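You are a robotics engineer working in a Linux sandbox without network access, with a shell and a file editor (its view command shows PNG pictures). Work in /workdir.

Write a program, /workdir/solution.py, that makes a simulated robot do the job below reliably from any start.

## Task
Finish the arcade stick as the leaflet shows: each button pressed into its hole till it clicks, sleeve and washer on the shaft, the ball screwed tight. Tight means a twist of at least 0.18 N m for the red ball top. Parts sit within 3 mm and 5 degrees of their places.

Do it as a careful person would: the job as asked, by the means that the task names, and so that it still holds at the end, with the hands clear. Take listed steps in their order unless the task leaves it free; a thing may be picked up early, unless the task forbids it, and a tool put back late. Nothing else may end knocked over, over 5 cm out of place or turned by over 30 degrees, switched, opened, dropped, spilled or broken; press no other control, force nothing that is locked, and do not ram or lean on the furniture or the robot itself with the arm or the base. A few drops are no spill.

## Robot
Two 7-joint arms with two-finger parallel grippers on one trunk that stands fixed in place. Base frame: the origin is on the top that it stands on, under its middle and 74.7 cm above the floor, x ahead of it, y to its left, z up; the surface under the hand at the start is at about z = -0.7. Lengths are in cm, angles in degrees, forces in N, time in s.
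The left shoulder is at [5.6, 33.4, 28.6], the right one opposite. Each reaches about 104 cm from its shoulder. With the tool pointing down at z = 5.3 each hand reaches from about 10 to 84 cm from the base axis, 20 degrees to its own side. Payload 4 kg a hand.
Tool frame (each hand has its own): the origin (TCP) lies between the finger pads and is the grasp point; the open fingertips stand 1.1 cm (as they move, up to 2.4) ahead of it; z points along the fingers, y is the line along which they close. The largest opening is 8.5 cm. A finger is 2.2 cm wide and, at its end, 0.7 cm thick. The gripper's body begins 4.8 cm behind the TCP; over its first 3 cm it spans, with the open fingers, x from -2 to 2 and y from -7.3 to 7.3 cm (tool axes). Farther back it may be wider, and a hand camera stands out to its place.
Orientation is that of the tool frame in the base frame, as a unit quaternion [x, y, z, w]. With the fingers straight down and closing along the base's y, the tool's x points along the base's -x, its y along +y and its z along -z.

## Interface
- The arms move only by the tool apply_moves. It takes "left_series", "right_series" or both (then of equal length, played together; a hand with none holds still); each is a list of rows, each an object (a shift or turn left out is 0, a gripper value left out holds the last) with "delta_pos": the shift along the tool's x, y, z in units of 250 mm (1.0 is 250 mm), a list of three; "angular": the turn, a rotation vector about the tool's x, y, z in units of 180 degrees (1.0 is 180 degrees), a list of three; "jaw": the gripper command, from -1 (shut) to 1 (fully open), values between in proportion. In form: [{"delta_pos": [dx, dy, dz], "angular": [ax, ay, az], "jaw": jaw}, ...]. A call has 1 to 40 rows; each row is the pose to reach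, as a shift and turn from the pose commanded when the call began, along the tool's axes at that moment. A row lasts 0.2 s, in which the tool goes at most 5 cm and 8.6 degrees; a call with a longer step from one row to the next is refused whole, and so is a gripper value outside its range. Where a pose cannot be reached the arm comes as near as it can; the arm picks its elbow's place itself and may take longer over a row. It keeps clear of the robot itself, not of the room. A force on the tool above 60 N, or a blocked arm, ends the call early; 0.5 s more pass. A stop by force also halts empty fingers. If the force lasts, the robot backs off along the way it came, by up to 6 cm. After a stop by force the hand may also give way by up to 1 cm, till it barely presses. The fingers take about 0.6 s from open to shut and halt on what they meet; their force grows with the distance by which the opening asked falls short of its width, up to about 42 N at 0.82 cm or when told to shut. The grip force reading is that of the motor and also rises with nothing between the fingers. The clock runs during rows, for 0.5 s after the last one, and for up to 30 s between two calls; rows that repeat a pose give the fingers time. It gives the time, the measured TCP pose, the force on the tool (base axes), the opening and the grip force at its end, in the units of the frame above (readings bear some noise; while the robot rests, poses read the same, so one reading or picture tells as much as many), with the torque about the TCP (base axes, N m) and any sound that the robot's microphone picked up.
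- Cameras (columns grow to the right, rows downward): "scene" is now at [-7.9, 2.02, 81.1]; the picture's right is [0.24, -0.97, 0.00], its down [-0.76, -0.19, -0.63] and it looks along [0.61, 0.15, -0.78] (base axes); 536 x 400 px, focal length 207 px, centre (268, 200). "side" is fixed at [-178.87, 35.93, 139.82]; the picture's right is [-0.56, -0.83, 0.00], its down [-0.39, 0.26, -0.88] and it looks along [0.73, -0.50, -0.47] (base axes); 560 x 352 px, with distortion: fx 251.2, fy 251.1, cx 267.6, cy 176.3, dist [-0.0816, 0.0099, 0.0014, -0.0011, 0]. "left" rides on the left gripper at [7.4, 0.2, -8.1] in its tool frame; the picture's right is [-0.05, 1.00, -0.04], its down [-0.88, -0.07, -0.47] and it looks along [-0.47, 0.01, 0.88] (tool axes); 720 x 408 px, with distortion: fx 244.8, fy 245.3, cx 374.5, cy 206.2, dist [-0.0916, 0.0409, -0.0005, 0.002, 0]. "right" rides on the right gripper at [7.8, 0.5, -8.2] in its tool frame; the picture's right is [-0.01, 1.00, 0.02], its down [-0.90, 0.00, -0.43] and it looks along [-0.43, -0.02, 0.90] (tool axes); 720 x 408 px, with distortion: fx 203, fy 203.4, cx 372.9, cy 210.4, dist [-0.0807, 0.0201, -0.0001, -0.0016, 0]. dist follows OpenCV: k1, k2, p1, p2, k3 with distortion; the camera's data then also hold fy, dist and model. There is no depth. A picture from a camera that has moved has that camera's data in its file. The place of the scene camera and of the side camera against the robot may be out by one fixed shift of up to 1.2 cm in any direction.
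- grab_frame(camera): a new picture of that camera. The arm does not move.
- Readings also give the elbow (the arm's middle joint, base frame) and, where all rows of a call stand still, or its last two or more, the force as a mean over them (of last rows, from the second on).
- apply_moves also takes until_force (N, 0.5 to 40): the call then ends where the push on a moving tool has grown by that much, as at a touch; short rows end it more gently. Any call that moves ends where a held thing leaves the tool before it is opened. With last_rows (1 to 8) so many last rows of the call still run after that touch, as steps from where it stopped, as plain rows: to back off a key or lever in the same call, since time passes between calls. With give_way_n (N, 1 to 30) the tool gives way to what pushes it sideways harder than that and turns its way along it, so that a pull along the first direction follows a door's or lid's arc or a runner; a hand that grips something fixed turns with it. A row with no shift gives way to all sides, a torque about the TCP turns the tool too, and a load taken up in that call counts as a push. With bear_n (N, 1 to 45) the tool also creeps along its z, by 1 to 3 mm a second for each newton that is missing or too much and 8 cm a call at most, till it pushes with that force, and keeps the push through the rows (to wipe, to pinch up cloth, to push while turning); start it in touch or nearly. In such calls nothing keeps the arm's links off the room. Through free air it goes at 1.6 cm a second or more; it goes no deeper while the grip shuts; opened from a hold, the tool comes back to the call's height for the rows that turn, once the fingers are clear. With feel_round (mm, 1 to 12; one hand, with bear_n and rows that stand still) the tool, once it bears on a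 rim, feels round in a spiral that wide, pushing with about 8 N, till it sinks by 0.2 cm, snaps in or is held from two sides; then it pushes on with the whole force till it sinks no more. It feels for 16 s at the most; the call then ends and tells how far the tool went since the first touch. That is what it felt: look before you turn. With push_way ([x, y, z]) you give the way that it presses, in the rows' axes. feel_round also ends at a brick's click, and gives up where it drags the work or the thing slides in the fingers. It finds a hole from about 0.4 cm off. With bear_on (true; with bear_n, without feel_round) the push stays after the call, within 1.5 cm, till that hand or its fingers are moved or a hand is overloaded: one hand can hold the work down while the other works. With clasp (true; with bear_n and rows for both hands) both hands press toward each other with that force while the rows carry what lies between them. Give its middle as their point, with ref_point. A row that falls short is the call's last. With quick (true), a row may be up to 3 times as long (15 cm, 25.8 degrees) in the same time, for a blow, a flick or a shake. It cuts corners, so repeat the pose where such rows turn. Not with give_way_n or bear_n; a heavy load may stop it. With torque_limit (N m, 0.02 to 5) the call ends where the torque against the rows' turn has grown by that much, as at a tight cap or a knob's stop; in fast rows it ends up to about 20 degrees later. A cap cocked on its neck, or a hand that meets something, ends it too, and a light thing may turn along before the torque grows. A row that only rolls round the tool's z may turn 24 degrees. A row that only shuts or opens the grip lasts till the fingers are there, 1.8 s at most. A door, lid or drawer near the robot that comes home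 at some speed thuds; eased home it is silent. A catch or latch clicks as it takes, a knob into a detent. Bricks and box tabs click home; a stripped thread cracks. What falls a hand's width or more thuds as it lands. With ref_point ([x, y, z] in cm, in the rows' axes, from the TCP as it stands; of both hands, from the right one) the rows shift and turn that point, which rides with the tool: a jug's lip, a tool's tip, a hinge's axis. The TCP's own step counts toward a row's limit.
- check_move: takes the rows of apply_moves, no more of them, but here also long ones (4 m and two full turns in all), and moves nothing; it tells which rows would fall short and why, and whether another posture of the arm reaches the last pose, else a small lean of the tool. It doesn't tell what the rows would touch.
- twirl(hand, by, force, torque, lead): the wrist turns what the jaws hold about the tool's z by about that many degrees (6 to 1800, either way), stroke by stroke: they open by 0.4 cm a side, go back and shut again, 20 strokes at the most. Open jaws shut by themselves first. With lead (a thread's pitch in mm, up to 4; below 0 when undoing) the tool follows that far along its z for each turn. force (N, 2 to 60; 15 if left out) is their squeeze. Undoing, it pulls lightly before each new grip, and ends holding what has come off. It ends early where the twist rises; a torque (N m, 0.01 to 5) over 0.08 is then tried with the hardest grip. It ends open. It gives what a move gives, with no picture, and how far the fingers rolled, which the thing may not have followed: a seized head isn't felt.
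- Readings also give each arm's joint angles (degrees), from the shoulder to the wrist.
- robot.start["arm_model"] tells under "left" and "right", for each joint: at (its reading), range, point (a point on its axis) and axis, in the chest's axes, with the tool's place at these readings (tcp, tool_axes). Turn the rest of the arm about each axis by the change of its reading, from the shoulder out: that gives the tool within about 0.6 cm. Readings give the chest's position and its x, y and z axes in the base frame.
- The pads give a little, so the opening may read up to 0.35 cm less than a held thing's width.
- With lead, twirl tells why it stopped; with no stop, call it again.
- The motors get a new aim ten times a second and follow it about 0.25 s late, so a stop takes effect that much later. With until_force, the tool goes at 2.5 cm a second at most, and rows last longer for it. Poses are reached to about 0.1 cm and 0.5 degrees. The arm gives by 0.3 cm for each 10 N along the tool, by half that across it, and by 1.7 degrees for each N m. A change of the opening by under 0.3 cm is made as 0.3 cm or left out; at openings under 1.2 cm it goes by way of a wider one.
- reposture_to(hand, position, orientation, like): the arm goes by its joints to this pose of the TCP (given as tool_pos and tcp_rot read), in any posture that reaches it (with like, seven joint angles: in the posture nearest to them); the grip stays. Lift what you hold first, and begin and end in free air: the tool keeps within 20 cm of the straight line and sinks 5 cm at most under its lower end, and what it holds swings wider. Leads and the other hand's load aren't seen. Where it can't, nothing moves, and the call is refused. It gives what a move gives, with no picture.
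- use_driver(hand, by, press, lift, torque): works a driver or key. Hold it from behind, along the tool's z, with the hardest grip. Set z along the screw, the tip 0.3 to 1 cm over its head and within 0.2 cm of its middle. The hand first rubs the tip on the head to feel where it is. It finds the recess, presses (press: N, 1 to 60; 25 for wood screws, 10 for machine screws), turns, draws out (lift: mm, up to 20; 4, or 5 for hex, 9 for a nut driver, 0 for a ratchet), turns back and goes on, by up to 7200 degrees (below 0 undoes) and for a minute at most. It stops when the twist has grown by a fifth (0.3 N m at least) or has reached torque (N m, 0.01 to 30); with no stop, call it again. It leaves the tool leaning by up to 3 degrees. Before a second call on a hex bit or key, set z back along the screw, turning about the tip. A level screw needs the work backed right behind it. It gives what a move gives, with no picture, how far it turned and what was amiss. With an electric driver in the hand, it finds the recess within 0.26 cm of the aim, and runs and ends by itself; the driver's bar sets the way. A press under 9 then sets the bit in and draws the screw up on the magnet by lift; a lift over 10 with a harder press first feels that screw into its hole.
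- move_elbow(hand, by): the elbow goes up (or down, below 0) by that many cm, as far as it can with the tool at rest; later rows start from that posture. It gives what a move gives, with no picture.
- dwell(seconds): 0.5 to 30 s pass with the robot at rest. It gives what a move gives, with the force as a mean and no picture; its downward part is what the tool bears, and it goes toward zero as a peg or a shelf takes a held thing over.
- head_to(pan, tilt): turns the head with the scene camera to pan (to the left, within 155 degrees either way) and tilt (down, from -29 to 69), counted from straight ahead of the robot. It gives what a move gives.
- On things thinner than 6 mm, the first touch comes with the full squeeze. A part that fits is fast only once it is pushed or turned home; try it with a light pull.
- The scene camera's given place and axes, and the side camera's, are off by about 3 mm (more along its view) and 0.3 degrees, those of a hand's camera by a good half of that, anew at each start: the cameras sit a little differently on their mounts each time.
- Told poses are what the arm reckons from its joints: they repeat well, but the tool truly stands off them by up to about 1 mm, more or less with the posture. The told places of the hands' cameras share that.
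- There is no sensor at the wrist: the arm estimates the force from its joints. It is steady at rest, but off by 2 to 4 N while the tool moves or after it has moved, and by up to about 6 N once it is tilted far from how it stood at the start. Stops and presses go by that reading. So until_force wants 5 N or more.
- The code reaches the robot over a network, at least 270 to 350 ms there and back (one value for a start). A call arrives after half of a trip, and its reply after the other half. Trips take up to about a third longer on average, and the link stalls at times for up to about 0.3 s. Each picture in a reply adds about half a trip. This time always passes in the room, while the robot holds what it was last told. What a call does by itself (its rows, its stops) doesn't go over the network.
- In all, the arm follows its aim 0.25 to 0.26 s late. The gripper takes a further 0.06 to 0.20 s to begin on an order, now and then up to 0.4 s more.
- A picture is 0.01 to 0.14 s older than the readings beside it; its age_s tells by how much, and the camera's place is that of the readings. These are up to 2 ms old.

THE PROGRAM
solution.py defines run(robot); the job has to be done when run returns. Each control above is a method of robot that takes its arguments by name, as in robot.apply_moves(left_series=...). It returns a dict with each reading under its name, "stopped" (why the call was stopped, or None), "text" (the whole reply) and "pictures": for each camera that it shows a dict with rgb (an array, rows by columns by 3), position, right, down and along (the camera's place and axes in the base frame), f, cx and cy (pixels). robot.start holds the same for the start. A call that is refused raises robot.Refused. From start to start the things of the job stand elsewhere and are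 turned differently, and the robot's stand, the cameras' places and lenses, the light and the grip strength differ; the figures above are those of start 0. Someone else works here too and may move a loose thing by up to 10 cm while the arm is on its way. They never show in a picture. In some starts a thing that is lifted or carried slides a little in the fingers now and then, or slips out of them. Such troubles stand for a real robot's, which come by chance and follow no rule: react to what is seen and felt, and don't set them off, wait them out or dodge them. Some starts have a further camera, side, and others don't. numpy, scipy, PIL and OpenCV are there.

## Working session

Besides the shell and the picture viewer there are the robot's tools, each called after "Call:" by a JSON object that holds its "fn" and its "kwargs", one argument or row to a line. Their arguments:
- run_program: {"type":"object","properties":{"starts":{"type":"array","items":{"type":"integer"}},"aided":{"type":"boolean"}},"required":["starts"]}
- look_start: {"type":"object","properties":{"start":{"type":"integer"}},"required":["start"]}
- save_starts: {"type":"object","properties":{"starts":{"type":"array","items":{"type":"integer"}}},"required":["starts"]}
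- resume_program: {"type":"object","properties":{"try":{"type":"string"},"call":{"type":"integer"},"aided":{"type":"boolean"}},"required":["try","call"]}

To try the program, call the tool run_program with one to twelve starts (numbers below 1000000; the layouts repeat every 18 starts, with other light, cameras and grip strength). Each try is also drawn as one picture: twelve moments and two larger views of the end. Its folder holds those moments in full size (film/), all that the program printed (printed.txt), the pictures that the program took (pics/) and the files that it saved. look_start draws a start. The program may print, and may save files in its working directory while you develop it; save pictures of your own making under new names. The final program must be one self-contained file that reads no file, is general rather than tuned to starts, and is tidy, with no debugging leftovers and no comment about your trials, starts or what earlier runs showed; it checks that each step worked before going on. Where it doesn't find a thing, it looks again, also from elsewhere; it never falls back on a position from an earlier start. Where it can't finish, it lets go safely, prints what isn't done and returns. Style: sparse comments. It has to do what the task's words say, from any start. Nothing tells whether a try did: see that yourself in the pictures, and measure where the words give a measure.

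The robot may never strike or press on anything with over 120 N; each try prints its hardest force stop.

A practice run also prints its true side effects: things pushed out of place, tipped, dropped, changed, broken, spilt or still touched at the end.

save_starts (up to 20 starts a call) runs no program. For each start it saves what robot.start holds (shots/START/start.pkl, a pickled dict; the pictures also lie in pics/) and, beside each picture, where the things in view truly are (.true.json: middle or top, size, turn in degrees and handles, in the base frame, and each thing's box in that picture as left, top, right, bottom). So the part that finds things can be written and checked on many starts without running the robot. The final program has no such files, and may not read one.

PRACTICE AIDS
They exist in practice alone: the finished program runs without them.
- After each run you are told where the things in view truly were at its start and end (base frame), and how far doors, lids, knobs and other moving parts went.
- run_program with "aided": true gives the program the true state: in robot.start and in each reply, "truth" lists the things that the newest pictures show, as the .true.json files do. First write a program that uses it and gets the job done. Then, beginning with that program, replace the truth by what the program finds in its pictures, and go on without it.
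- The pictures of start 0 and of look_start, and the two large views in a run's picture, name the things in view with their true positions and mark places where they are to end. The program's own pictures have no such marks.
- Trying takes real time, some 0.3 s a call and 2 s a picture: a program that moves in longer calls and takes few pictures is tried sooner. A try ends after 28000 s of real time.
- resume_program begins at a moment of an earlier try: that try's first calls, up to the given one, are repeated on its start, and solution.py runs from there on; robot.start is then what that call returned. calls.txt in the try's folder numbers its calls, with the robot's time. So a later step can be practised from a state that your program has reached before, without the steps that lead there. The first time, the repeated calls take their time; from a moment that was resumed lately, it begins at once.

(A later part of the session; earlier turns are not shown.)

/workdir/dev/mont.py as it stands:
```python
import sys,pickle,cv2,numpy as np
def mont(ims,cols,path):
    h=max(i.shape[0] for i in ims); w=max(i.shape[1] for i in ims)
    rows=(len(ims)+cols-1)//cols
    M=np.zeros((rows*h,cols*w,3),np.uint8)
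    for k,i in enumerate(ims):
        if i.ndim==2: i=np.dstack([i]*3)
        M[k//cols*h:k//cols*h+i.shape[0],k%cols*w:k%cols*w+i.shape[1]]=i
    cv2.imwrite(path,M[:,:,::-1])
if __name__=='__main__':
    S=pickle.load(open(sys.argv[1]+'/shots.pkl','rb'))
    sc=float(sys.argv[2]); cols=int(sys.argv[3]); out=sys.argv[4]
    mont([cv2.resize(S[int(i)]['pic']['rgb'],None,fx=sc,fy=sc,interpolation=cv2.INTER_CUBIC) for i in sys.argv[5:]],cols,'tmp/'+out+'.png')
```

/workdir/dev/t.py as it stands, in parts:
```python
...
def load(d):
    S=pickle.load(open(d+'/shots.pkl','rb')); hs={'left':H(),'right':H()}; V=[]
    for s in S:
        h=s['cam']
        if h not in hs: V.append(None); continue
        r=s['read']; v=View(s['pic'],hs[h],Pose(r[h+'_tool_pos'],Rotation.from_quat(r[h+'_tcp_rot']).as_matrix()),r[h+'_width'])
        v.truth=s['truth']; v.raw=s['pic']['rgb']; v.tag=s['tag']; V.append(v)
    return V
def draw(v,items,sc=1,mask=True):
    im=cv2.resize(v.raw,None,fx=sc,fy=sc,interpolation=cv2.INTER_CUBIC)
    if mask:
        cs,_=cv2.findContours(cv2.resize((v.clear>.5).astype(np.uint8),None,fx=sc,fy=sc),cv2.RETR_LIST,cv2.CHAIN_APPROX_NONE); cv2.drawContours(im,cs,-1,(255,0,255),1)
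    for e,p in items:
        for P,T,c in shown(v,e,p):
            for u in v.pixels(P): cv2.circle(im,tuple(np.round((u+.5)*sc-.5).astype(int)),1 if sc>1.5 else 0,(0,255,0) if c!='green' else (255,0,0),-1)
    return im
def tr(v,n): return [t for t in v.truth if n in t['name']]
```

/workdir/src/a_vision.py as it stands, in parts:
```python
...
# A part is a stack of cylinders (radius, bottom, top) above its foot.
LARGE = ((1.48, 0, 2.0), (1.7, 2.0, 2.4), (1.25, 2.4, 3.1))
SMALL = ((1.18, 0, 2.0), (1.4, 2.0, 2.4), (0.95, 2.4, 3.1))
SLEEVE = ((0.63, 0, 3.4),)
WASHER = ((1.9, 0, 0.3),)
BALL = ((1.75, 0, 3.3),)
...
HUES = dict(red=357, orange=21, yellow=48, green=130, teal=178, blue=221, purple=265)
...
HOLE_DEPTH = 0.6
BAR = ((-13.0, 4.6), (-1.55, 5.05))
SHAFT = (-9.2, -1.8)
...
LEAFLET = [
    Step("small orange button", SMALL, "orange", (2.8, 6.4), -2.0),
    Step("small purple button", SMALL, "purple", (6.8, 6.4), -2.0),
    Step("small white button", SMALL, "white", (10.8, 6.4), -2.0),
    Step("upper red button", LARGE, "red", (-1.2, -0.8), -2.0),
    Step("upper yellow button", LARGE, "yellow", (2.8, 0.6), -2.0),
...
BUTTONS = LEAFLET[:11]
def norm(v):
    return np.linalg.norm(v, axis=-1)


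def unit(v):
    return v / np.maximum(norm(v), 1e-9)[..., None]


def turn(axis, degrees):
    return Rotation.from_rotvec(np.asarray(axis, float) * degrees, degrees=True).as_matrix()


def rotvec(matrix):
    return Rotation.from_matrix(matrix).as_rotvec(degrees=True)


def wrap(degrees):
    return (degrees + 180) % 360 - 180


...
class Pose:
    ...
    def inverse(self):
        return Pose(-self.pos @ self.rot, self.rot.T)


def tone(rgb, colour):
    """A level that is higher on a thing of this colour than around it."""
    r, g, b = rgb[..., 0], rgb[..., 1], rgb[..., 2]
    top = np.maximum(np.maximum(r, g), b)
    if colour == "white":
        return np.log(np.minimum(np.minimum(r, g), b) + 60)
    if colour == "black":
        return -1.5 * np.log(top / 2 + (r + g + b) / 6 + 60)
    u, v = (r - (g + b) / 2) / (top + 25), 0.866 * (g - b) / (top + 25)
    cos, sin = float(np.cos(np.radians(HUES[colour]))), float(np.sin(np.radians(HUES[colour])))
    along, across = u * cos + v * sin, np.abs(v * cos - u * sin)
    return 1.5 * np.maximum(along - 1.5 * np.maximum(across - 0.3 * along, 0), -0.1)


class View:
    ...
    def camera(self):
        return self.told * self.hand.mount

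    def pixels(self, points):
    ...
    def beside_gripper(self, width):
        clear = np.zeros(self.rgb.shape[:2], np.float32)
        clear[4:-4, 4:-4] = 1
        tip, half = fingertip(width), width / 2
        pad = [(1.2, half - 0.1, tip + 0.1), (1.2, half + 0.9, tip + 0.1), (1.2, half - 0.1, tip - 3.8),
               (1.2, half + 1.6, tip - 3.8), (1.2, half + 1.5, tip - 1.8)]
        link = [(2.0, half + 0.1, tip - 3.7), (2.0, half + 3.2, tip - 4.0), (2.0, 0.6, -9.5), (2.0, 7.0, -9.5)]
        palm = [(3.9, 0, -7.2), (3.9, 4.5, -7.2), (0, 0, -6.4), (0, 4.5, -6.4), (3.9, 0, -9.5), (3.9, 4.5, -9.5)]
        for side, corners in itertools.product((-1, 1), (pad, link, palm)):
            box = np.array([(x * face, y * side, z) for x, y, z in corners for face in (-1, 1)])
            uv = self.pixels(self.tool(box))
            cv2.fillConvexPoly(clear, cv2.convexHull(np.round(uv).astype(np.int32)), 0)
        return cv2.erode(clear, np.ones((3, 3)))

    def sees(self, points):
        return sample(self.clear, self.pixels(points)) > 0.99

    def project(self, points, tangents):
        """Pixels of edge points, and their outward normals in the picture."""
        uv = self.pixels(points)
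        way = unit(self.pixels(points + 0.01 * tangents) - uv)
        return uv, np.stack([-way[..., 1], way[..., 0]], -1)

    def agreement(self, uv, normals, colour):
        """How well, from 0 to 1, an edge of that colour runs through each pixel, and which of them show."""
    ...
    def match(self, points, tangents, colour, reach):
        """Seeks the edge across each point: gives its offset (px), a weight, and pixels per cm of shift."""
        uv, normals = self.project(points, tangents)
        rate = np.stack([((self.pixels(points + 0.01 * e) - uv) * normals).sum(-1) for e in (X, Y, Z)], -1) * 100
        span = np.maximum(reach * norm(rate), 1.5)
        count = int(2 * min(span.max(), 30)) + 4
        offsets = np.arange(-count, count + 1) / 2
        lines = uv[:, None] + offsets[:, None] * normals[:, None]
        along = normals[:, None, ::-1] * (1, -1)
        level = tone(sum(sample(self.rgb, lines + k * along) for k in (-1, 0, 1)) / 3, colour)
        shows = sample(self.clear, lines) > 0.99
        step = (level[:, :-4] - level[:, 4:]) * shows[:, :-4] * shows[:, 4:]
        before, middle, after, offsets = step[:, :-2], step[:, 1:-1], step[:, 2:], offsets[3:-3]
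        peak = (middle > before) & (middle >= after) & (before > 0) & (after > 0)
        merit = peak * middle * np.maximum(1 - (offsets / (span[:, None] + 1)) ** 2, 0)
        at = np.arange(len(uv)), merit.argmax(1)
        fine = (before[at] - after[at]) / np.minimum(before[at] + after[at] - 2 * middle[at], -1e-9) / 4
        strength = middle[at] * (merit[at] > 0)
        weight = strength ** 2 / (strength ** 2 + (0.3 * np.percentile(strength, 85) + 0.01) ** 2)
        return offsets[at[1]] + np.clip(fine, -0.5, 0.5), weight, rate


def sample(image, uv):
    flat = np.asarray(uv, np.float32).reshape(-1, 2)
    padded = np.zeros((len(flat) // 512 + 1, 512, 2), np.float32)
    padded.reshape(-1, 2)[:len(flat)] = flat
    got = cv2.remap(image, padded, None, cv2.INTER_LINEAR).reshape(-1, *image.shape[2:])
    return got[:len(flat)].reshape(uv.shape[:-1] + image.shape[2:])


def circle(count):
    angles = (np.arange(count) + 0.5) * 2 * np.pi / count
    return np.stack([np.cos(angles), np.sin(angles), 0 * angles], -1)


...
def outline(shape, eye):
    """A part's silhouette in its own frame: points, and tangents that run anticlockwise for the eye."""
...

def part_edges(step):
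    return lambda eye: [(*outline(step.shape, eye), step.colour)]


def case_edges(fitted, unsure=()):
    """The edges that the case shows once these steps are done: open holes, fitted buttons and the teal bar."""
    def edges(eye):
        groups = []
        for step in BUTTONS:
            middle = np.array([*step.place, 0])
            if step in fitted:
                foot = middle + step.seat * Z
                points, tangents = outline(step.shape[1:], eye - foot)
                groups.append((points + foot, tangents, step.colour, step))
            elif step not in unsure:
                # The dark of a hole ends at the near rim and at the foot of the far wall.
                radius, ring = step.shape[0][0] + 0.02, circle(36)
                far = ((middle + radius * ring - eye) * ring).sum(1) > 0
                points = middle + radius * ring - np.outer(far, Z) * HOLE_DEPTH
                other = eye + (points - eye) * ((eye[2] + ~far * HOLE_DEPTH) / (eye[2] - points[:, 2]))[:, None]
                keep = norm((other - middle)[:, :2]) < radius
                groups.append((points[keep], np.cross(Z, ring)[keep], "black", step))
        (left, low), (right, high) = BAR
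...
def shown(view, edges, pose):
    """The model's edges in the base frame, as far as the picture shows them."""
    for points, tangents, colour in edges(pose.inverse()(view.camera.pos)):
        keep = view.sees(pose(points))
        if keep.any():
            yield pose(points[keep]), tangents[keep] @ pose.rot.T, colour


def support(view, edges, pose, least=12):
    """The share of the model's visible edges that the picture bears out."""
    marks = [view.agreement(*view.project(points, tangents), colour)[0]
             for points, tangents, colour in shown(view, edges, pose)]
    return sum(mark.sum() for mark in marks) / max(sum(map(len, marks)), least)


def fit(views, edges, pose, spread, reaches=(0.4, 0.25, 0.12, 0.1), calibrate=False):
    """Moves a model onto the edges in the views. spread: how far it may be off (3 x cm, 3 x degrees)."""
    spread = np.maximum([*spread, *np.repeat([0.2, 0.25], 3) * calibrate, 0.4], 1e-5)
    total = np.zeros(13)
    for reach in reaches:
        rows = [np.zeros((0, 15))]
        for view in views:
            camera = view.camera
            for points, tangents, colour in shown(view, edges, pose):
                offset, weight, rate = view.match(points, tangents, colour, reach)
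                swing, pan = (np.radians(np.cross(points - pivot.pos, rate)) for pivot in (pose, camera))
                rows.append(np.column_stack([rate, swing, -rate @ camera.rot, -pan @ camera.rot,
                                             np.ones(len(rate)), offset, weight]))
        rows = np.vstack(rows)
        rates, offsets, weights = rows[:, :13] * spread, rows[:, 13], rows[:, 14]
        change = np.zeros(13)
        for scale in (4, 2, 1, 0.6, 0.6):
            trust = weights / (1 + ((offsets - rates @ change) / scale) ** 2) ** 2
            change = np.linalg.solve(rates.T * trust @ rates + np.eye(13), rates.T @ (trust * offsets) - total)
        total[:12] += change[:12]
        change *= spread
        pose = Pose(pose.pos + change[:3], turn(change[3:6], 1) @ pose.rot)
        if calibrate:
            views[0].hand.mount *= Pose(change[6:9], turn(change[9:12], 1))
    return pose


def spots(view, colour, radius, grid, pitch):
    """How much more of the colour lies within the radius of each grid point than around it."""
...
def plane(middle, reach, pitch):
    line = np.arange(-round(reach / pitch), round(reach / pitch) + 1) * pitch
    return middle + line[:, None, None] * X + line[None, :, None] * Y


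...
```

View /workdir/tmp/a.png

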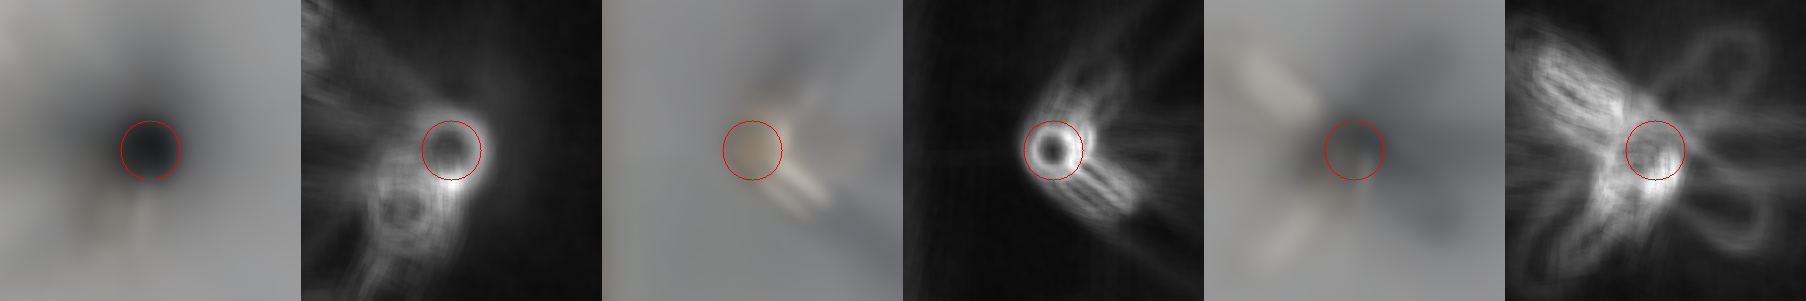

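View /workdir/tmp/b.png

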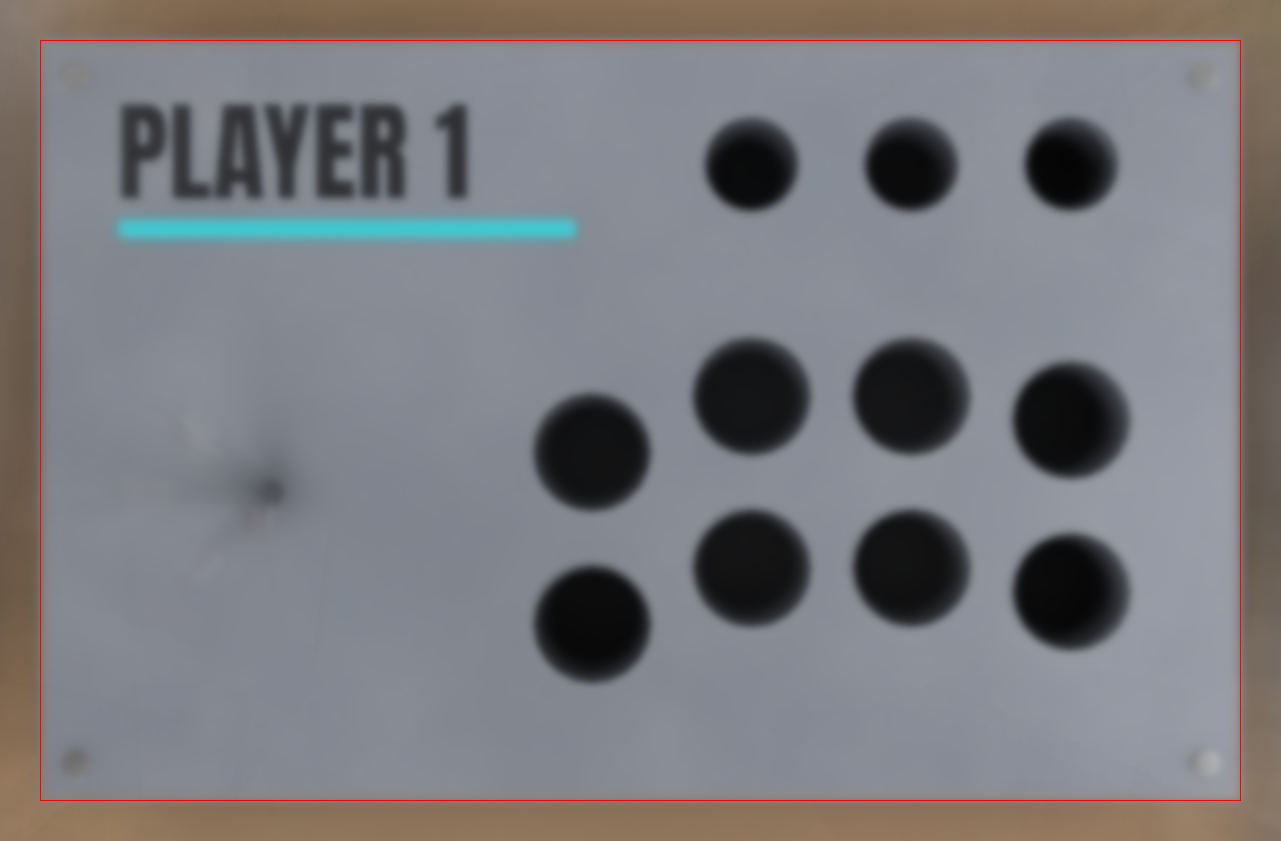

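```bash
cd /workdir; python3 - <<'E'
import re
p='src/a_vision.py'; s=open(p).read()
s=s.replace("BAR = ((-13.0, 4.6), (-1.55, 5.05))","BAR = ((-13.05, 4.55), (-1.6, 5.04))")
s=s.replace("""        level = tone(sum(sample(self.rgb, lines + k * along) for k in (-1, 0, 1)) / 3, colour)
        shows = sample(self.clear, lines) > 0.99
        step = (level[:, :-4] - level[:, 4:]) * shows[:, :-4] * shows[:, 4:]
        before, middle, after, offsets = step[:, :-2], step[:, 1:-1], step[:, 2:], offsets[3:-3]
        peak = (middle > before) & (middle >= after) & (before > 0) & (after > 0)
        merit = peak * middle * np.maximum(1 - (offsets / (span[:, None] + 1)) ** 2, 0)
""","""        rgb = sum(sample(self.rgb, lines + k * along) for k in (-1, 0, 1)) / 3
        level, shows = tone(rgb, colour), sample(self.clear, lines) > 0.99
        step = norm(rgb[:, :-4] - rgb[:, 4:])
        before, middle, after, offsets = step[:, :-2], step[:, 1:-1], step[:, 2:], offsets[3:-3]
        peak = (middle > before) & (middle >= after) & shows[:, :-6] & shows[:, 6:]
        fall = np.maximum(level[:, 1:-5] - level[:, 5:-1], 0) * peak
        merit = fall * np.maximum(1 - (offsets / (span[:, None] + 1)) ** 2, 0)
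""").replace("strength = middle[at] * (merit[at] > 0)","strength = fall[at] * (merit[at] > 0)")
a=s.index("def support("); b=s.index("def fit(")
s=s[:a]+'''def support(view, edges, pose, least=0.5):
    """The share of the model's visible edges that the picture bears out, if at least so many are visible."""
    marks = []
    for points, tangents, colour in shown(view, edges, pose):
        offset, weight, rate = view.match(points, tangents, colour, 0.15)
        close = np.exp(-(offset / (0.9 + 0.04 * norm(rate))) ** 2) * (weight > 0)
        marks.extend(close * np.sqrt(view.agreement(*view.project(points, tangents), colour)[0]))
    whole = sum(len(group[0]) for group in edges(pose.inverse()(view.camera.pos)))
    return sum(marks) / max(len(marks), least * whole)


'''+s[b:]
s=s.replace("(2.0, half + 3.2, tip - 4.0), (2.0, 0.6, -9.5), (2.0, 7.0, -9.5)]","(2.0, half + 2.6, tip - 4.3), (2.0, 0.6, -9.5), (2.0, 6.5, -9.5)]").replace("(1.2, half + 1.6, tip - 3.8), (1.2, half + 1.5, tip - 1.8)]","(1.4, half + 1.2, tip - 3.8)]")
s=s.replace("(0, 0, -6.4), (0, 4.5, -6.4)","(1.5, 0, -5.6), (1.5, 4.5, -5.6)")
s+='''

def scan(views, edges, pose, reach, pitch):
    """The level shift of a model that best lines it up with the edges in the views."""
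    shifts, score = plane(np.zeros(3), reach, pitch).reshape(-1, 3), 0
    for view in views:
        for points, tangents, colour in edges(pose.inverse()(view.camera.pos)):
            normals = view.project(pose(points), tangents @ pose.rot.T)[1]
            marks, shows = view.agreement(view.pixels(pose(points) + shifts[:, None]), normals, colour)
            score = score + marks.sum(1) / np.maximum(shows.sum(1), 0.6 * len(points))
    return pose + shifts[score.argmax()]


def colour_of(view, shape, pose):
    """The colour name, among those of parts of this shape, that fits what lies at the pose."""
    radius, _, top = shape[-1]
    ring = circle(24) * radius * (0.5 if shape in (LARGE, SMALL, BALL) else 0.75) + 0.9 * top * Z
    rgb = np.median(sample(view.rgb, view.pixels(pose(ring))), 0)
    hue, saturation, value = cv2.cvtColor(rgb[None, None] / 255, cv2.COLOR_RGB2HSV)[0, 0]
    if saturation < 0.3 or value < 0.2:
        return "white" if value > 0.45 else "black"
    names = {step.colour for step in LEAFLET if step.shape is shape} & set(HUES)
    off, name = min([(abs(wrap(hue - HUES[name])), name) for name in names] + [(28, "other")])
    return name


def find_parts(views, step, middle, reach, most=8):
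    """Upright parts of the step's kind that stand at about the height of the middle, as (score, pose)."""
    pitch, edges = 0.25, part_edges(step)
    radius, top = max(step.shape)[0], step.shape[-1][2]
    grid = plane(middle + (0.5 if step.shape is BALL else 0.75) * top * Z, reach, pitch)
    level = np.min([spots(view, step.colour, radius, grid, pitch) for view in views], 0)
    peaks = (level == cv2.dilate(level, np.ones((7, 7)))) & (level > 0.01)
    found = []
    for point in grid[peaks][np.argsort(-level[peaks])[:most if step.colour in HUES else 6 * most]]:
        pose = scan(views, edges, Pose([*point[:2], middle[2]]), 1.2, 0.15)
        pose = fit(views, edges, pose, (1, 1, 0.4, 0, 0, 0), (0.35, 0.2, 0.1))
        score = np.sqrt(np.prod([support(view, edges, pose) for view in (views[0], views[-1])]))
        if score > 0.2 and colour_of(views[0], step.shape, pose) == step.colour:
            found.append((score, pose))
    found.sort(key=lambda entry: -entry[0])
    return [entry for k, entry in enumerate(found) if all(norm(entry[1].pos - p.pos) > 1.5 for _, p in found[:k])]
'''
open(p,'w').write(s)
E
cat >> dev/t.py <<'E'
def tname(s):
    return {SLEEVE:'shaft sleeve',WASHER:'dust washer',BALL:'red ball top'}.get(s.shape) or ('large ' if s.shape is LARGE else 'small ')+s.colour+' button'
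KINDS=list({(s.shape,s.colour):s for s in LEAFLET}.values())
def calib(V):
    E=case_edges([])
    for idx in((4,5,6),(11,12,13)):
        T=tr(V[idx[2]],'case')[0]; vs=[V[i] for i in idx if tr(V[i],'case')[0]['centre']==T['centre']]
        q=fit(vs,E,Pose(T['centre'],turn(Z,T['yaw'])),(1,1,1,0,0,5),(.7,.5,.3,.15,.1,.1),calibrate=True)
        vs[0].hand.mount*=Pose(Z*(T['centre'][2]+.0-q.pos[2])@vs[0].camera.rot)
    return T['centre'][2]-4.5
E
cat > tmp/t3.py <<'E'
import sys; sys.path.insert(0,'dev')
from t import *
import collections
R=collections.defaultdict(list); F=collections.defaultdict(list); ER=collections.defaultdict(list)
t0=time.time()
for d in sorted(glob.glob('runs/009_*')):
    V=load(d); tz=calib(V)
    for idx in eval(sys.argv[1]):
        vs=[V[i] for i in idx]
        for s in KINDS:
            f=find_parts(vs,s,np.array([*vs[-1].camera.pos[:2],tz+.5+(.8 if s.shape is WASHER else 0)]),30)
            T=[np.array(t['centre'])-Z*t['size'][2]/2 for v in vs for t in tr(v,tname(s))]
            T=[t for k,t in enumerate(T) if all(norm(t-u)>.5 for u in T[:k])]
            for t in T:
                if not all(v.sees(t+circle(8)*1.5+2*Z).all() and unit(v.camera.pos-t)[2]>.65 for v in vs): continue
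                m=[(sc,p) for sc,p in f if norm(p.pos-t)<1]
                R[tname(s)].append(m[0][0] if m else 0)
                if m: ER[tname(s)].append(m[0][1].pos-t)
                if not m or m[0][0]<.45: print('weak',d[9:],idx,tname(s),m and m[0][0])
            F[tname(s)]+=[(round(sc,2),''.join(w[:2] for t in vs[-1].truth if 'centre' in t and norm(p.pos[:2]-t['centre'][:2])<1.5 for w in t['name'].split()[:2])) for sc,p in f if all(norm(p.pos-t)>1 for t in T)]
for k in R: print(k,len(R[k]),np.percentile(R[k],[0,10,50,100]),'err',np.mean(ER[k],0),np.std(ER[k],0),'false',' '.join('%.2f%s'%x for x in sorted(F[k])[::-1][:7]))
print(time.time()-t0)
E
python3 tmp/t3.py "(1,3),(9,10)"; python3 tmp/t3.py "(7,8),(14,15),(15,16)"; python3 tmp/t2.py | egrep "truth|single|bias|bar"
```

```text
large red button 21 [0.62 0.63 0.68 0.77] err [-0.07  0.04 -0.29] [0.11 0.05 0.1 ] false 0.80reba 0.78reba 0.77reba 0.75reba 0.74reba 0.72reba 0.71reba
large yellow button 22 [0.49 0.65 0.72 0.84] err [-0.01  0.03 -0.28] [0.09 0.08 0.1 ] false 0.29smor 0.26smor 0.25smor 0.25smor 0.24 0.24 0.23
large green button 22 [0.47 0.56 0.62 0.73] err [-0.03  0.03 -0.22] [0.1  0.08 0.1 ] false 
large blue button 12 [0.54 0.59 0.64 0.8 ] err [ 0.    0.04 -0.24] [0.06 0.08 0.1 ] false 0.43 0.33 0.24 0.22 0.22 0.21
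large white button 11 [0.64 0.64 0.74 0.82] err [-0.02  0.05 -0.28] [0.08 0.05 0.09] false 0.35smwh 0.33smwh 0.33smwh 0.33 0.32smwh 0.32smwh 0.32
small orange button 10 [0.62 0.63 0.72 0.8 ] err [-0.02  0.05 -0.19] [0.06 0.03 0.16] false 0.54lare 0.53lare 0.52lare 0.51lare 0.50lare 0.50lare 0.48reba
small purple button 11 [0.53 0.53 0.61 0.79] err [-0.02  0.05 -0.18] [0.04 0.03 0.15] false 
small white button 12 [0.72 0.72 0.77 0.81] err [-0.    0.03 -0.22] [0.06 0.03 0.07] false 0.67lawh 0.55lawh 0.55lawh 0.53lawh 0.53lawh 0.48lawh 0.47lawh
shaft sleeve 12 [0.6  0.61 0.75 0.84] err [-0.03 -0.02 -0.27] [0.06 0.03 0.12] false 0.48 0.47 0.47 0.44 0.43 0.42 0.41
dust washer 12 [0.59 0.68 0.88 0.96] err [-0.01 -0.01 -0.24] [0.08 0.03 0.11] false 0.41 0.40 0.36 0.36 0.34 0.33shsl 0.33reba
red ball top 12 [0.82 0.84 0.88 0.9 ] err [-0.01  0.05 -0.12] [0.05 0.05 0.06] false 0.88lare 0.83lare 0.83lare 0.82lare 0.78lare 0.76lare 0.74lare
81.8356864452362
weak start18 (7, 8) large green button 0.4407573600624907
large red button 8 [0.54 0.55 0.68 0.85] err [-0.04 -0.01 -0.21] [0.18 0.14 0.13] false 0.79reba 0.78reba 0.77reba 0.77reba 0.76reba 0.75reba 0.75reba
large green button 10 [0.44 0.5  0.55 0.9 ] err [ 0.01  0.   -0.24] [0.06 0.08 0.08] false 
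large white button 8 [0.66 0.71 0.77 0.84] err [-0.03  0.02 -0.19] [0.05 0.05 0.05] false 0.37 0.34smwh 0.33 0.32smwh 0.31smwh 0.31smwh 0.30smwh
small purple button 11 [0.5  0.51 0.65 0.79] err [-0.02  0.03 -0.21] [0.06 0.06 0.11] false 
small white button 16 [0.63 0.64 0.71 0.78] err [-0.01  0.01 -0.18] [0.04 0.03 0.07] false 0.48lawh 0.47lawh 0.46lawh 0.46lawh 0.46lawh 0.44lawh 0.42lawh
shaft sleeve 12 [0.56 0.67 0.79 0.91] err [-0.    0.   -0.14] [0.04 0.04 0.04] false 0.52 0.51 0.50 0.48 0.46 0.45 0.45
dust washer 24 [0.56 0.64 0.83 0.95] err [-0.   -0.   -0.21] [0.06 0.03 0.09] false 0.39smpu 0.39labl 0.38 0.36 0.35smpu 0.35 0.35
red ball top 18 [0.82 0.84 0.87 0.92] err [-0.02  0.02 -0.14] [0.03 0.05 0.05] false 0.81lare 0.71lare 0.71lare 0.69lare 0.62lare 0.57lare 0.56smor
small orange button 16 [0.51 0.57 0.65 0.76] err [-0.03  0.09 -0.19] [0.05 0.06 0.12] false 0.48lare 0.48lare 0.46reba 0.46laye 0.46laye 0.46lare 0.45reba
large yellow button 11 [0.6  0.67 0.73 0.86] err [ 0.03 -0.01 -0.2 ] [0.06 0.06 0.07] false 0.35smor 0.32smor 0.32smor 0.30smor 0.27smor 0.26smor 0.25smor
large blue button 4 [0.59 0.61 0.68 0.83] err [-0.02  0.02 -0.28] [0.04 0.14 0.07] false 0.28 0.26 0.26 0.24 0.23 0.22 0.21
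106.6595106124878
truth 23 [ 0.004  0.004  0.091 -0.023] [0.048 0.054 0.177 0.267]
single 69 [-0.001  0.002  0.    -0.008] [0.01  0.018 0.    0.045]
bias,depth 69 [-0.34  0.1 ] [0.303 0.248]
bar low 69 [-0.029] [0.032]
bar high 69 [-0.022] [0.017]
bar left 62 [-0.009] [0.037]
bar right 69 [-0.017] [0.029]
```

```bash
cd /workdir; sed -i "s/T\['centre'\]\[2\]+.0-q/T['centre'][2]+.1-q/; s/return T\['centre'\]\[2\]-4.5/return T['centre'][2]-4.4/" dev/t.py; cat >> dev/t.py <<'E'
def crop(v,items,P,half=45,sc=4):
    im=draw(v,items,sc); u=(v.pixels(P)*sc).astype(int); h=half*sc
    im=cv2.copyMakeBorder(im,h,h,h,h,0); return im[u[1]:u[1]+2*h,u[0]:u[0]+2*h]
E
cat > tmp/t4.py <<'E'
import sys; sys.path.insert(0,'dev')
from t import *
for d in('004','005','006'):
    V=load('runs/%s_start4'%d)
    S=pickle.load(open('runs/%s_start4/shots.pkl'%d,'rb'))
    print(d,[(i,s['cam'][0],s['tag'],s['read'][s['cam']+'_width']) for i,s in enumerate(S) if s['cam'] in('left','right')])
ims=[]
for d in ('10','20','26'):
    V=load('runs/009_start'+d); tz=calib(V)
    vs=[V[7],V[8],V[3]]
    for s in [k for k in KINDS if k.shape is LARGE]:
        t=tr(V[7],tname(s)); 
        if not t: continue
        t=t[0]; p=Pose(np.array(t['centre'])-Z*t['size'][2]/2); E=part_edges(s)
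        q=fit(vs,E,p,(1,1,.4,0,0,0)); print(t['size'],q.pos-p.pos,q.pos[2]-tz)
        v=min(vs[:2],key=lambda v:abs(unit(v.camera.pos-q.pos)[2]-.8)+1-v.sees(q.pos+2*Z))
        ims.append(crop(v,[(E,q)],q.pos+1.7*Z,38,5))
mont(ims,5,'tmp/a.png')
E
python3 tmp/t4.py
```

```text
004 [(0, 'l', '', 8.5), (1, 'l', '', 8.5), (2, 'l', '', 8.5), (3, 'l', '', 8.5), (4, 'l', '', 8.5), (5, 'l', '', 8.5), (6, 'l', '', 8.5), (7, 'l', '', 8.5), (8, 'l', '', 8.5), (9, 'l', '', 8.5), (10, 'l', '', 8.5), (11, 'l', '', 8.5), (12, 'l', '', 8.5), (13, 'l', '', 8.5), (14, 'r', '', 8.5), (15, 'r', '', 8.5), (16, 'r', '', 8.5), (17, 'r', '', 8.5), (18, 'r', '', 8.5), (19, 'r', '', 8.5), (20, 'r', '', 8.5), (21, 'r', '', 8.5)]
005 [(0, 'l', '', 5.11), (1, 'l', '', 5.11), (2, 'l', '', 3.35), (3, 'l', '', 3.35), (4, 'l', '', 3.35), (5, 'l', '', 3.35), (6, 'l', '', 3.35), (7, 'l', '', 4.29), (8, 'l', '', 4.29), (9, 'l', '', 8.5)]
006 [(0, 'r', '', 3.43), (1, 'r', '', 3.43), (2, 'r', '', 1.29), (3, 'r', '', 1.29), (4, 'r', '', 1.29), (5, 'r', '', 1.29), (6, 'r', '', 1.29), (7, 'r', '', 3.43), (8, 'r', '', 3.43), (9, 'r', '', 5.58), (10, 'r', '', 5.58), (11, 'r', '', 3.78), (12, 'r', '', 3.78), (13, 'r', '', 3.78), (14, 'r', '', 3.78), (15, 'r', '', 5.54), (16, 'r', '', 5.54), (17, 'r', '', 5.11), (18, 'r', '', 5.11), (19, 'r', '', 3.43), (20, 'r', '', 3.43), (21, 'r', '', 3.43), (22, 'r', '', 3.43), (23, 'r', '', 3.43), (24, 'r', '', 5.03), (25, 'r', '', 5.03), (26, 'r', '', 5.03), (27, 'r', '', 5.03), (28, 'r', '', 5.03), (29, 'r', '', 8.5)]
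[3.4, 3.4, 3.3] [ 0.07  0.11 -0.28] 0.2749393950245015
[3.4, 3.4, 3.3] [-0.09  0.06 -0.21] 0.34218156955834067
[3.4, 3.4, 3.3] [ 0.02  0.02 -0.23] 0.3225062371968842
[3.4, 3.4, 3.3] [ 0.03 -0.05 -0.12] 0.43439502714012224
[3.4, 3.4, 3.3] [-0.01 -0.03 -0.15] 0.39992049669544505
[3.4, 3.4, 3.3] [-0.02  0.03 -0.01] 0.43672279009014553
[3.4, 3.4, 3.3] [-0.02  0.08 -0.02] 0.4252822076697006
[3.4, 3.4, 3.3] [-0.04 -0.01 -0.09] 0.3627802645480006
[3.4, 3.4, 3.3] [ 0.02  0.14 -0.03] 0.4171820866838037
[3.4, 3.4, 3.3] [-0.04  0.09 -0.02] 0.4318236852451314
[3.4, 3.4, 3.3] [ 0.07  0.1  -0.14] 0.4116454589167908
[3.4, 3.4, 3.3] [ 0.04 -0.03 -0.12] 0.43446609725984636
[3.4, 3.4, 3.3] [ 0.09  0.01 -0.21] 0.3390091692792231
[3.4, 3.4, 3.3] [ 0.09 -0.02 -0.04] 0.5127469069428989
[3.4, 3.4, 3.3] [ 0.   -0.01 -0.11] 0.4427003636928268
```

View /workdir/tmp/a.png

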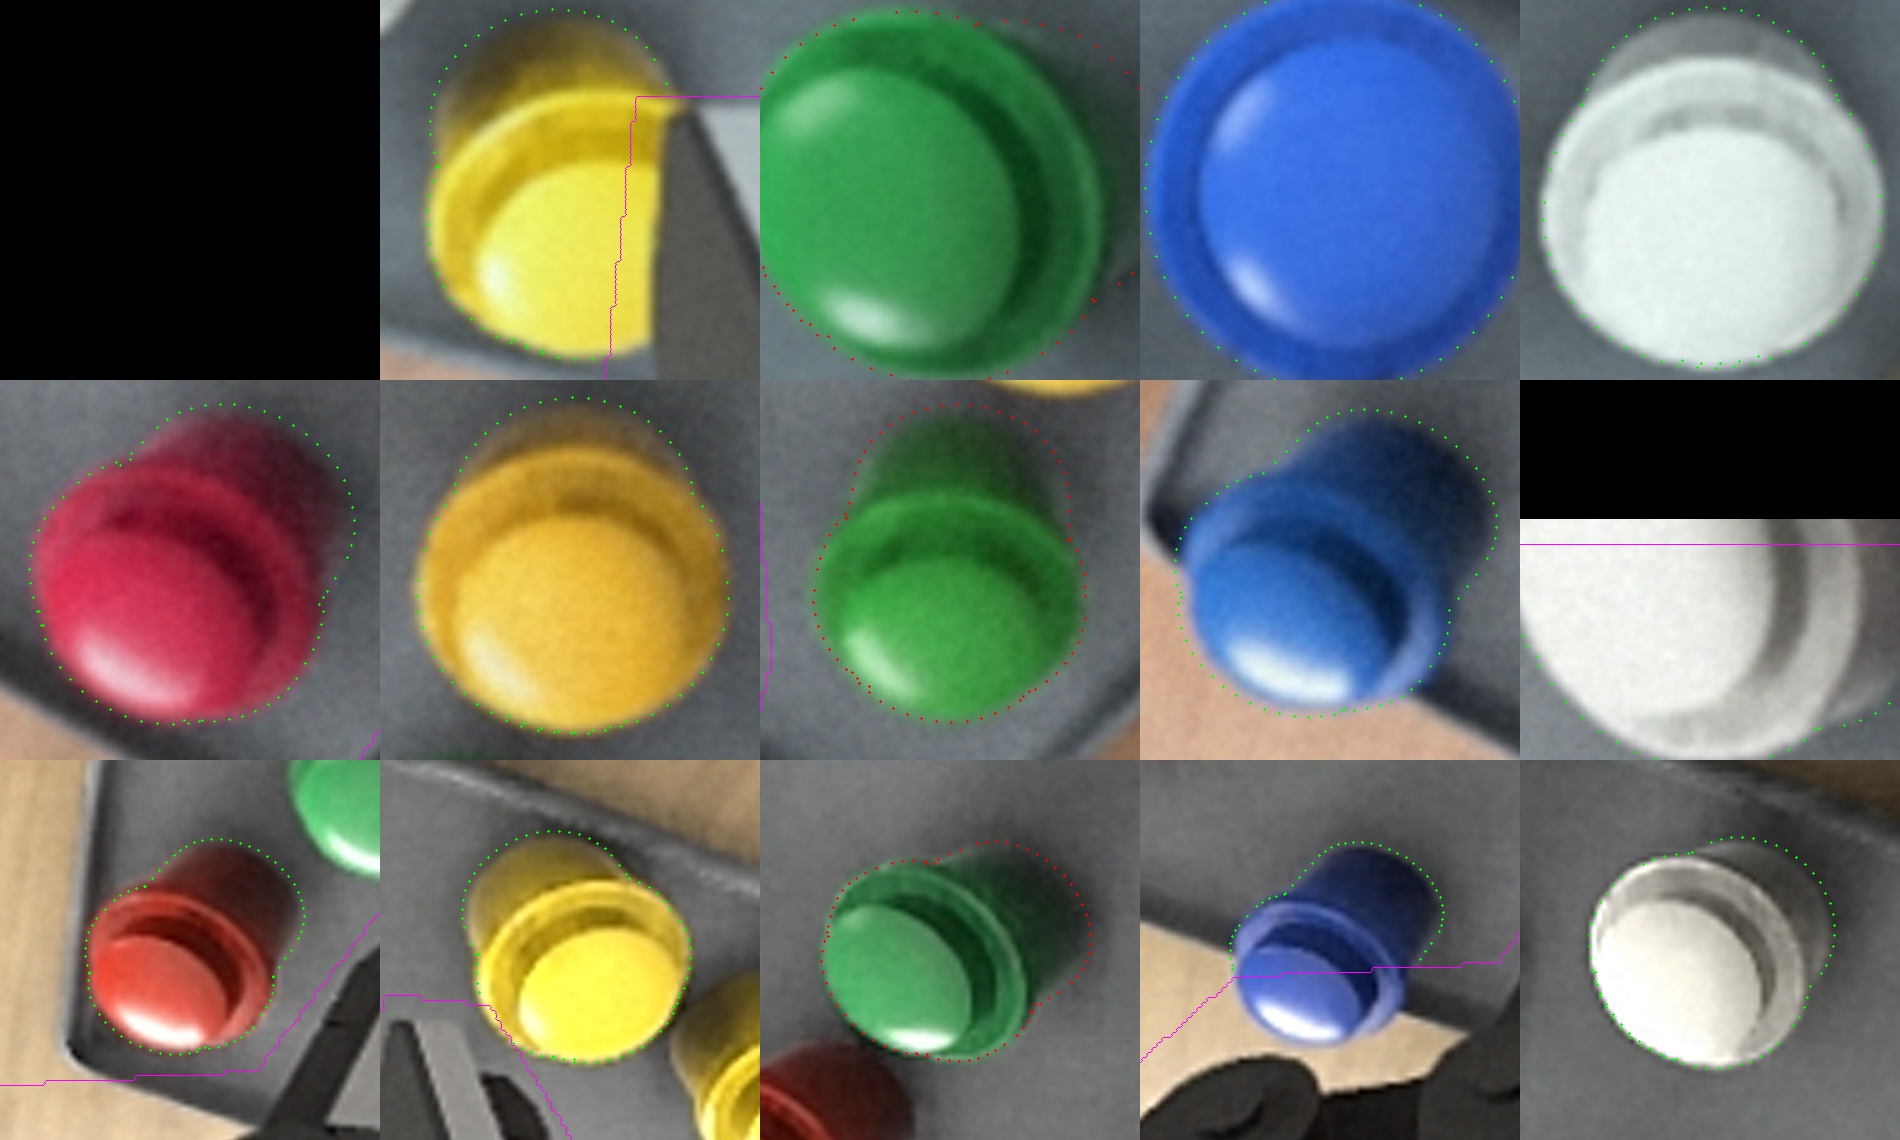

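```bash
cd /workdir; python3 - <<'E'
p='src/a_vision.py'; s=open(p).read()
s=s.replace('''    if colour == "white":
        return np.log(''','''    if colour == "lit":
        return 1.5 * np.log(top + 60)
    if colour == "white":
        return np.log(''')
s=s.replace('''def part_edges(step):
    return lambda eye: [(*outline(step.shape, eye), step.colour)]
''','''def rims(shape, eye):
    """The near rims of a button's flange and cap, where a lit top meets a shaded wall."""
    points, tangents = [], []
    for radius, bottom, top in shape[-2:]:
        ring = circle(int(30 * radius) + 4)
        rim = radius * ring + top * Z
        near = ((unit(eye - rim) * ring).sum(1) > 0.17) & (eye[2] > top)
        points.append(rim[near])
        tangents.append(np.cross(Z, ring)[near])
    return np.vstack(points), np.vstack(tangents)


def part_edges(step):
    if step in BUTTONS:
        return lambda eye: [(*outline(step.shape, eye), step.colour), (*rims(step.shape, eye), "lit")]
    return lambda eye: [(*outline(step.shape, eye), step.colour)]
''')
open(p,'w').write(s)
E
cat > tmp/t5.py <<'E'
import sys; sys.path.insert(0,'dev')
from t import *
import collections
R=collections.defaultdict(list); ER=collections.defaultdict(list)
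for d in sorted(glob.glob('runs/009_*')):
    V=load(d); tz=calib(V)
    for idx in ((7,8,3),(14,15,16,10)):
        for s in KINDS:
            for t in tr(V[idx[1]],tname(s)):
                p=Pose(np.array(t['centre'])-Z*t['size'][2]/2); E=part_edges(s)
                vs=[V[i] for i in idx if V[i].sees(p.pos+circle(8)*1.5+2*Z).all() and unit(V[i].camera.pos-p.pos)[2]>.7]
                if len(vs)<2: continue
                q=fit(vs,E,p,(1,1,.4,0,0,0)); ER[tname(s)].append(np.r_[q.pos-p.pos,q.pos[2]-tz])
                q=fit(vs,E,p,(1,1,0,0,0,0))
                for v in vs:
                    if v.camera.pos[2]>21: continue
                    for P,T,c in shown(v,E,q):
                        o,w,rate=v.match(P,T,c,.2); L=q.inverse()(P)
                        for l,oo,ww,r in zip(L,o,w,rate):
                            z=round(l[2],2)
                            if ww>0: R[(tname(s)[:5],c=='lit',round(norm(l[:2]),2) if s.shape is not BALL else 0,0 if s.shape is BALL else z if any(z in cy[1:] for cy in s.shape) else z//.7*.7+.351)].append((oo/norm(r),ww))
for k in sorted(R): a=np.array(R[k]); print(*k[:2],'r %.2f z %.2f'%k[2:],len(a),np.percentile(a[:,0],[25,50,75]),'%.2f'%a[:,1].mean())
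for k in ER: print(k,np.median(ER[k],0),np.std(ER[k],0))
E
python3 tmp/t5.py
```

```text
dust  False r 1.90 z 0.00 786 [-0.02  0.01  0.04] 0.70
dust  False r 1.90 z 0.30 1329 [-0.04 -0.02 -0.  ] 0.84
large False r 1.25 z 3.10 1023 [-0.04 -0.01  0.01] 0.83
large False r 1.48 z 0.00 1913 [-0.18 -0.13 -0.07] 0.69
large False r 1.48 z 0.35 217 [-0.15 -0.05 -0.  ] 0.76
large False r 1.48 z 1.05 109 [-0.12 -0.04 -0.  ] 0.83
large False r 1.70 z 2.00 1060 [-0.05 -0.03 -0.  ] 0.84
large False r 1.70 z 2.40 2808 [-0.04 -0.01  0.  ] 0.86
large False r 1.70 z 2.45 81 [-0.06 -0.01  0.01] 0.86
large True r 1.25 z 3.10 1359 [-0.01  0.    0.03] 0.76
large True r 1.70 z 2.40 1661 [0.01 0.04 0.07] 0.82
red b False r 0.00 z 0.00 1488 [-0.05 -0.02 -0.  ] 0.88
shaft False r 0.63 z 0.00 250 [-0.05 -0.04 -0.02] 0.88
shaft False r 0.63 z 0.35 68 [-0.04 -0.02 -0.01] 0.82
shaft False r 0.63 z 1.05 72 [-0.04 -0.03 -0.01] 0.82
shaft False r 0.63 z 1.75 102 [-0.04 -0.03 -0.02] 0.81
shaft False r 0.63 z 2.45 78 [-0.03 -0.01 -0.  ] 0.78
shaft False r 0.63 z 3.15 55 [-0.03 -0.    0.01] 0.79
shaft False r 0.63 z 3.40 258 [-0.1  -0.05 -0.02] 0.83
small False r 0.95 z 3.10 637 [-0.05 -0.02  0.  ] 0.79
small False r 1.18 z 0.00 1170 [-0.19 -0.14 -0.09] 0.63
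small False r 1.18 z 0.35 195 [-0.13 -0.02  0.01] 0.69
small False r 1.18 z 1.05 148 [-0.09 -0.02  0.02] 0.77
small False r 1.40 z 2.00 684 [-0.07 -0.03 -0.  ] 0.84
small False r 1.40 z 2.40 1461 [-0.03 -0.01  0.01] 0.84
small False r 1.40 z 2.45 81 [-0.01  0.01  0.03] 0.83
small True r 0.95 z 3.10 827 [-0.01  0.01  0.03] 0.75
small True r 1.40 z 2.40 1127 [0.02 0.04 0.06] 0.83
large red button [ 0.02  0.02 -0.11  0.39] [0.08 0.04 0.06 0.07]
large yellow button [ 0.01 -0.02 -0.13  0.39] [0.06 0.06 0.07 0.19]
large green button [ 0.02  0.   -0.14  0.4 ] [0.05 0.05 0.05 0.05]
large blue button [ 0.01 -0.03 -0.09  0.36] [0.04 0.07 0.07 0.23]
large white button [-0.01 -0.01 -0.11  0.42] [0.05 0.04 0.06 0.06]
small orange button [-0.01  0.05 -0.13  0.39] [0.06 0.05 0.06 0.05]
small purple button [ 0.    0.01 -0.14  0.39] [0.05 0.03 0.09 0.06]
small white button [ 0.01  0.01 -0.13  0.41] [0.04 0.03 0.05 0.03]
shaft sleeve [-0.    0.   -0.05  0.45] [0.04 0.04 0.06 0.06]
dust washer [-0.01 -0.01 -0.11  1.2 ] [0.06 0.03 0.08 0.06]
red ball top [-0.02  0.01 -0.03  0.51] [0.03 0.05 0.07 0.05]
```

```bash
cd /workdir; python3 - <<'E'
p='src/a_vision.py'; s=open(p).read()
s=s.replace("LARGE = ((1.48, 0, 2.0), (1.7, 2.0, 2.4), (1.25, 2.4, 3.1))","LARGE = ((1.36, 0, 0.6), (1.46, 0.6, 2.0), (1.7, 2.0, 2.3), (1.25, 2.3, 3.05))")
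s=s.replace("SMALL = ((1.18, 0, 2.0), (1.4, 2.0, 2.4), (0.95, 2.4, 3.1))","SMALL = ((1.06, 0, 0.6), (1.16, 0.6, 2.0), (1.4, 2.0, 2.3), (0.95, 2.3, 3.05))")
s=s.replace("""                points, tangents = outline(step.shape[1:], eye - foot)
                groups.append((points + foot, tangents, step.colour, step))
""","""                for trace, colour in ((outline, step.colour), (rims, "lit")):
                    points, tangents = trace(step.shape[-2:], eye - foot)
                    groups.append((points + foot, tangents, colour, step))
""")
open(p,'w').write(s)
E
python3 tmp/t5.py | egrep "large|small . *button"
cat > tmp/t6.py <<'E'
import sys; sys.path.insert(0,'dev')
from t import *
ims=[]
for d,L in(('005',[(0,3,None),(3,3,3.9),(4,3,3.9),(5,3,3.9)]),('006',[(0,11,None),(3,11,4.0),(4,11,4.0),(5,11,4.0),(12,12,1.9),(13,12,1.9),(16,12,None),(20,13,2.8),(21,13,2.8),(22,13,2.8),(29,13,None)])):
    V=load('runs/%s_start4'%d)
    for i,k,dz in L:
        v=V[i]; s=LEAFLET[k]
        if d=='005':
            t=min([t for t in V[3].truth if t['name'].endswith('button')],key=lambda t:norm(t['centre']-V[3].tool.pos)); s=[s for s in LEAFLET if tname(s)==t['name']][0]
        E=part_edges(s)
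        if dz: p=Pose(v.tool.pos-dz*Z)
        else:
            t=min(tr(v,tname(s)),key=lambda t:norm(t['centre']-v.tool.pos)); p=Pose(np.array(t['centre'])-Z*t['size'][2]/2)
        q=fit([v],E,p,(.3,.3,.15,1,1,0)); print(d,i,q.pos-p.pos,rotvec(q.rot),'%.2f'%support(v,E,q))
        ims.append(crop(v,[(E,q)],q.pos+1.5*Z,62,3))
mont(ims,5,'tmp/a.png')
E
python3 tmp/t6.py
```

```text
large False r 1.25 z 3.05 1149 [-0.03 -0.01  0.02] 0.83
large False r 1.36 z 0.00 1752 [-0.08 -0.02  0.03] 0.71
large False r 1.36 z 0.35 42 [-0.08 -0.06 -0.02] 0.70
large False r 1.46 z 0.60 866 [-0.1   0.01  0.06] 0.77
large False r 1.46 z 1.05 105 [-0.08 -0.01  0.02] 0.84
large False r 1.70 z 2.00 1208 [-0.04 -0.01  0.01] 0.84
large False r 1.70 z 2.30 2755 [-0.01  0.    0.02] 0.87
large False r 1.70 z 2.45 41 [-0.03 -0.    0.03] 0.85
large True r 1.25 z 3.05 1395 [-0.01  0.    0.02] 0.77
large True r 1.70 z 2.30 1709 [-0.    0.02  0.05] 0.82
large red button [ 0.02  0.01 -0.05  0.46] [0.07 0.04 0.06 0.05]
large yellow button [-0.    0.   -0.08  0.47] [0.06 0.07 0.07 0.18]
large green button [-0.01  0.01 -0.06  0.47] [0.05 0.05 0.06 0.06]
large blue button [-0.01 -0.01 -0.01  0.44] [0.05 0.07 0.08 0.25]
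large white button [-0.03  0.01 -0.04  0.48] [0.05 0.04 0.08 0.06]
005 0 [ 0.08  0.07 -0.01] [ 0.34  0.19 -0.  ] 0.81
005 3 [ 0.05  0.03 -0.04] [0.38 0.25 0.  ] 0.67
005 4 [ 0.09  0.06 -0.05] [ 0.41  0.15 -0.  ] 0.64
005 5 [ 0.13  0.04 -0.05] [ 0.05 -0.16  0.  ] 0.70
006 0 [-0.08 -0.02 -0.04] [ 0.46  0.33 -0.  ] 0.90
006 3 [-0.13  0.04  0.02] [-0.   -0.01  0.  ] 0.26
006 4 [-0.11 -0.11 -0.03] [0.2  0.06 0.  ] 0.24
006 5 [-0.06  0.02 -0.01] [ 0.05  0.09 -0.  ] 0.36
006 12 [-0.08  0.13 -0.14] [-0.2  -0.63  0.  ] 0.79
006 13 [-0.09  0.07 -0.14] [-0.11 -0.54  0.  ] 0.76
006 16 [-0.08 -0.04 -0.04] [-0.05 -0.11 -0.  ] 0.85
006 20 [-0.05 -0.05 -0.13] [ 0.01 -0.02  0.  ] 0.78
006 21 [-0.05 -0.05 -0.13] [ 0.02 -0.01 -0.  ] 0.76
006 22 [-0.02 -0.05 -0.09] [ 0.02 -0.01 -0.  ] 0.75
006 29 [-0.05 -0.02 -0.03] [ 0.   -0.01  0.  ] 0.92
```

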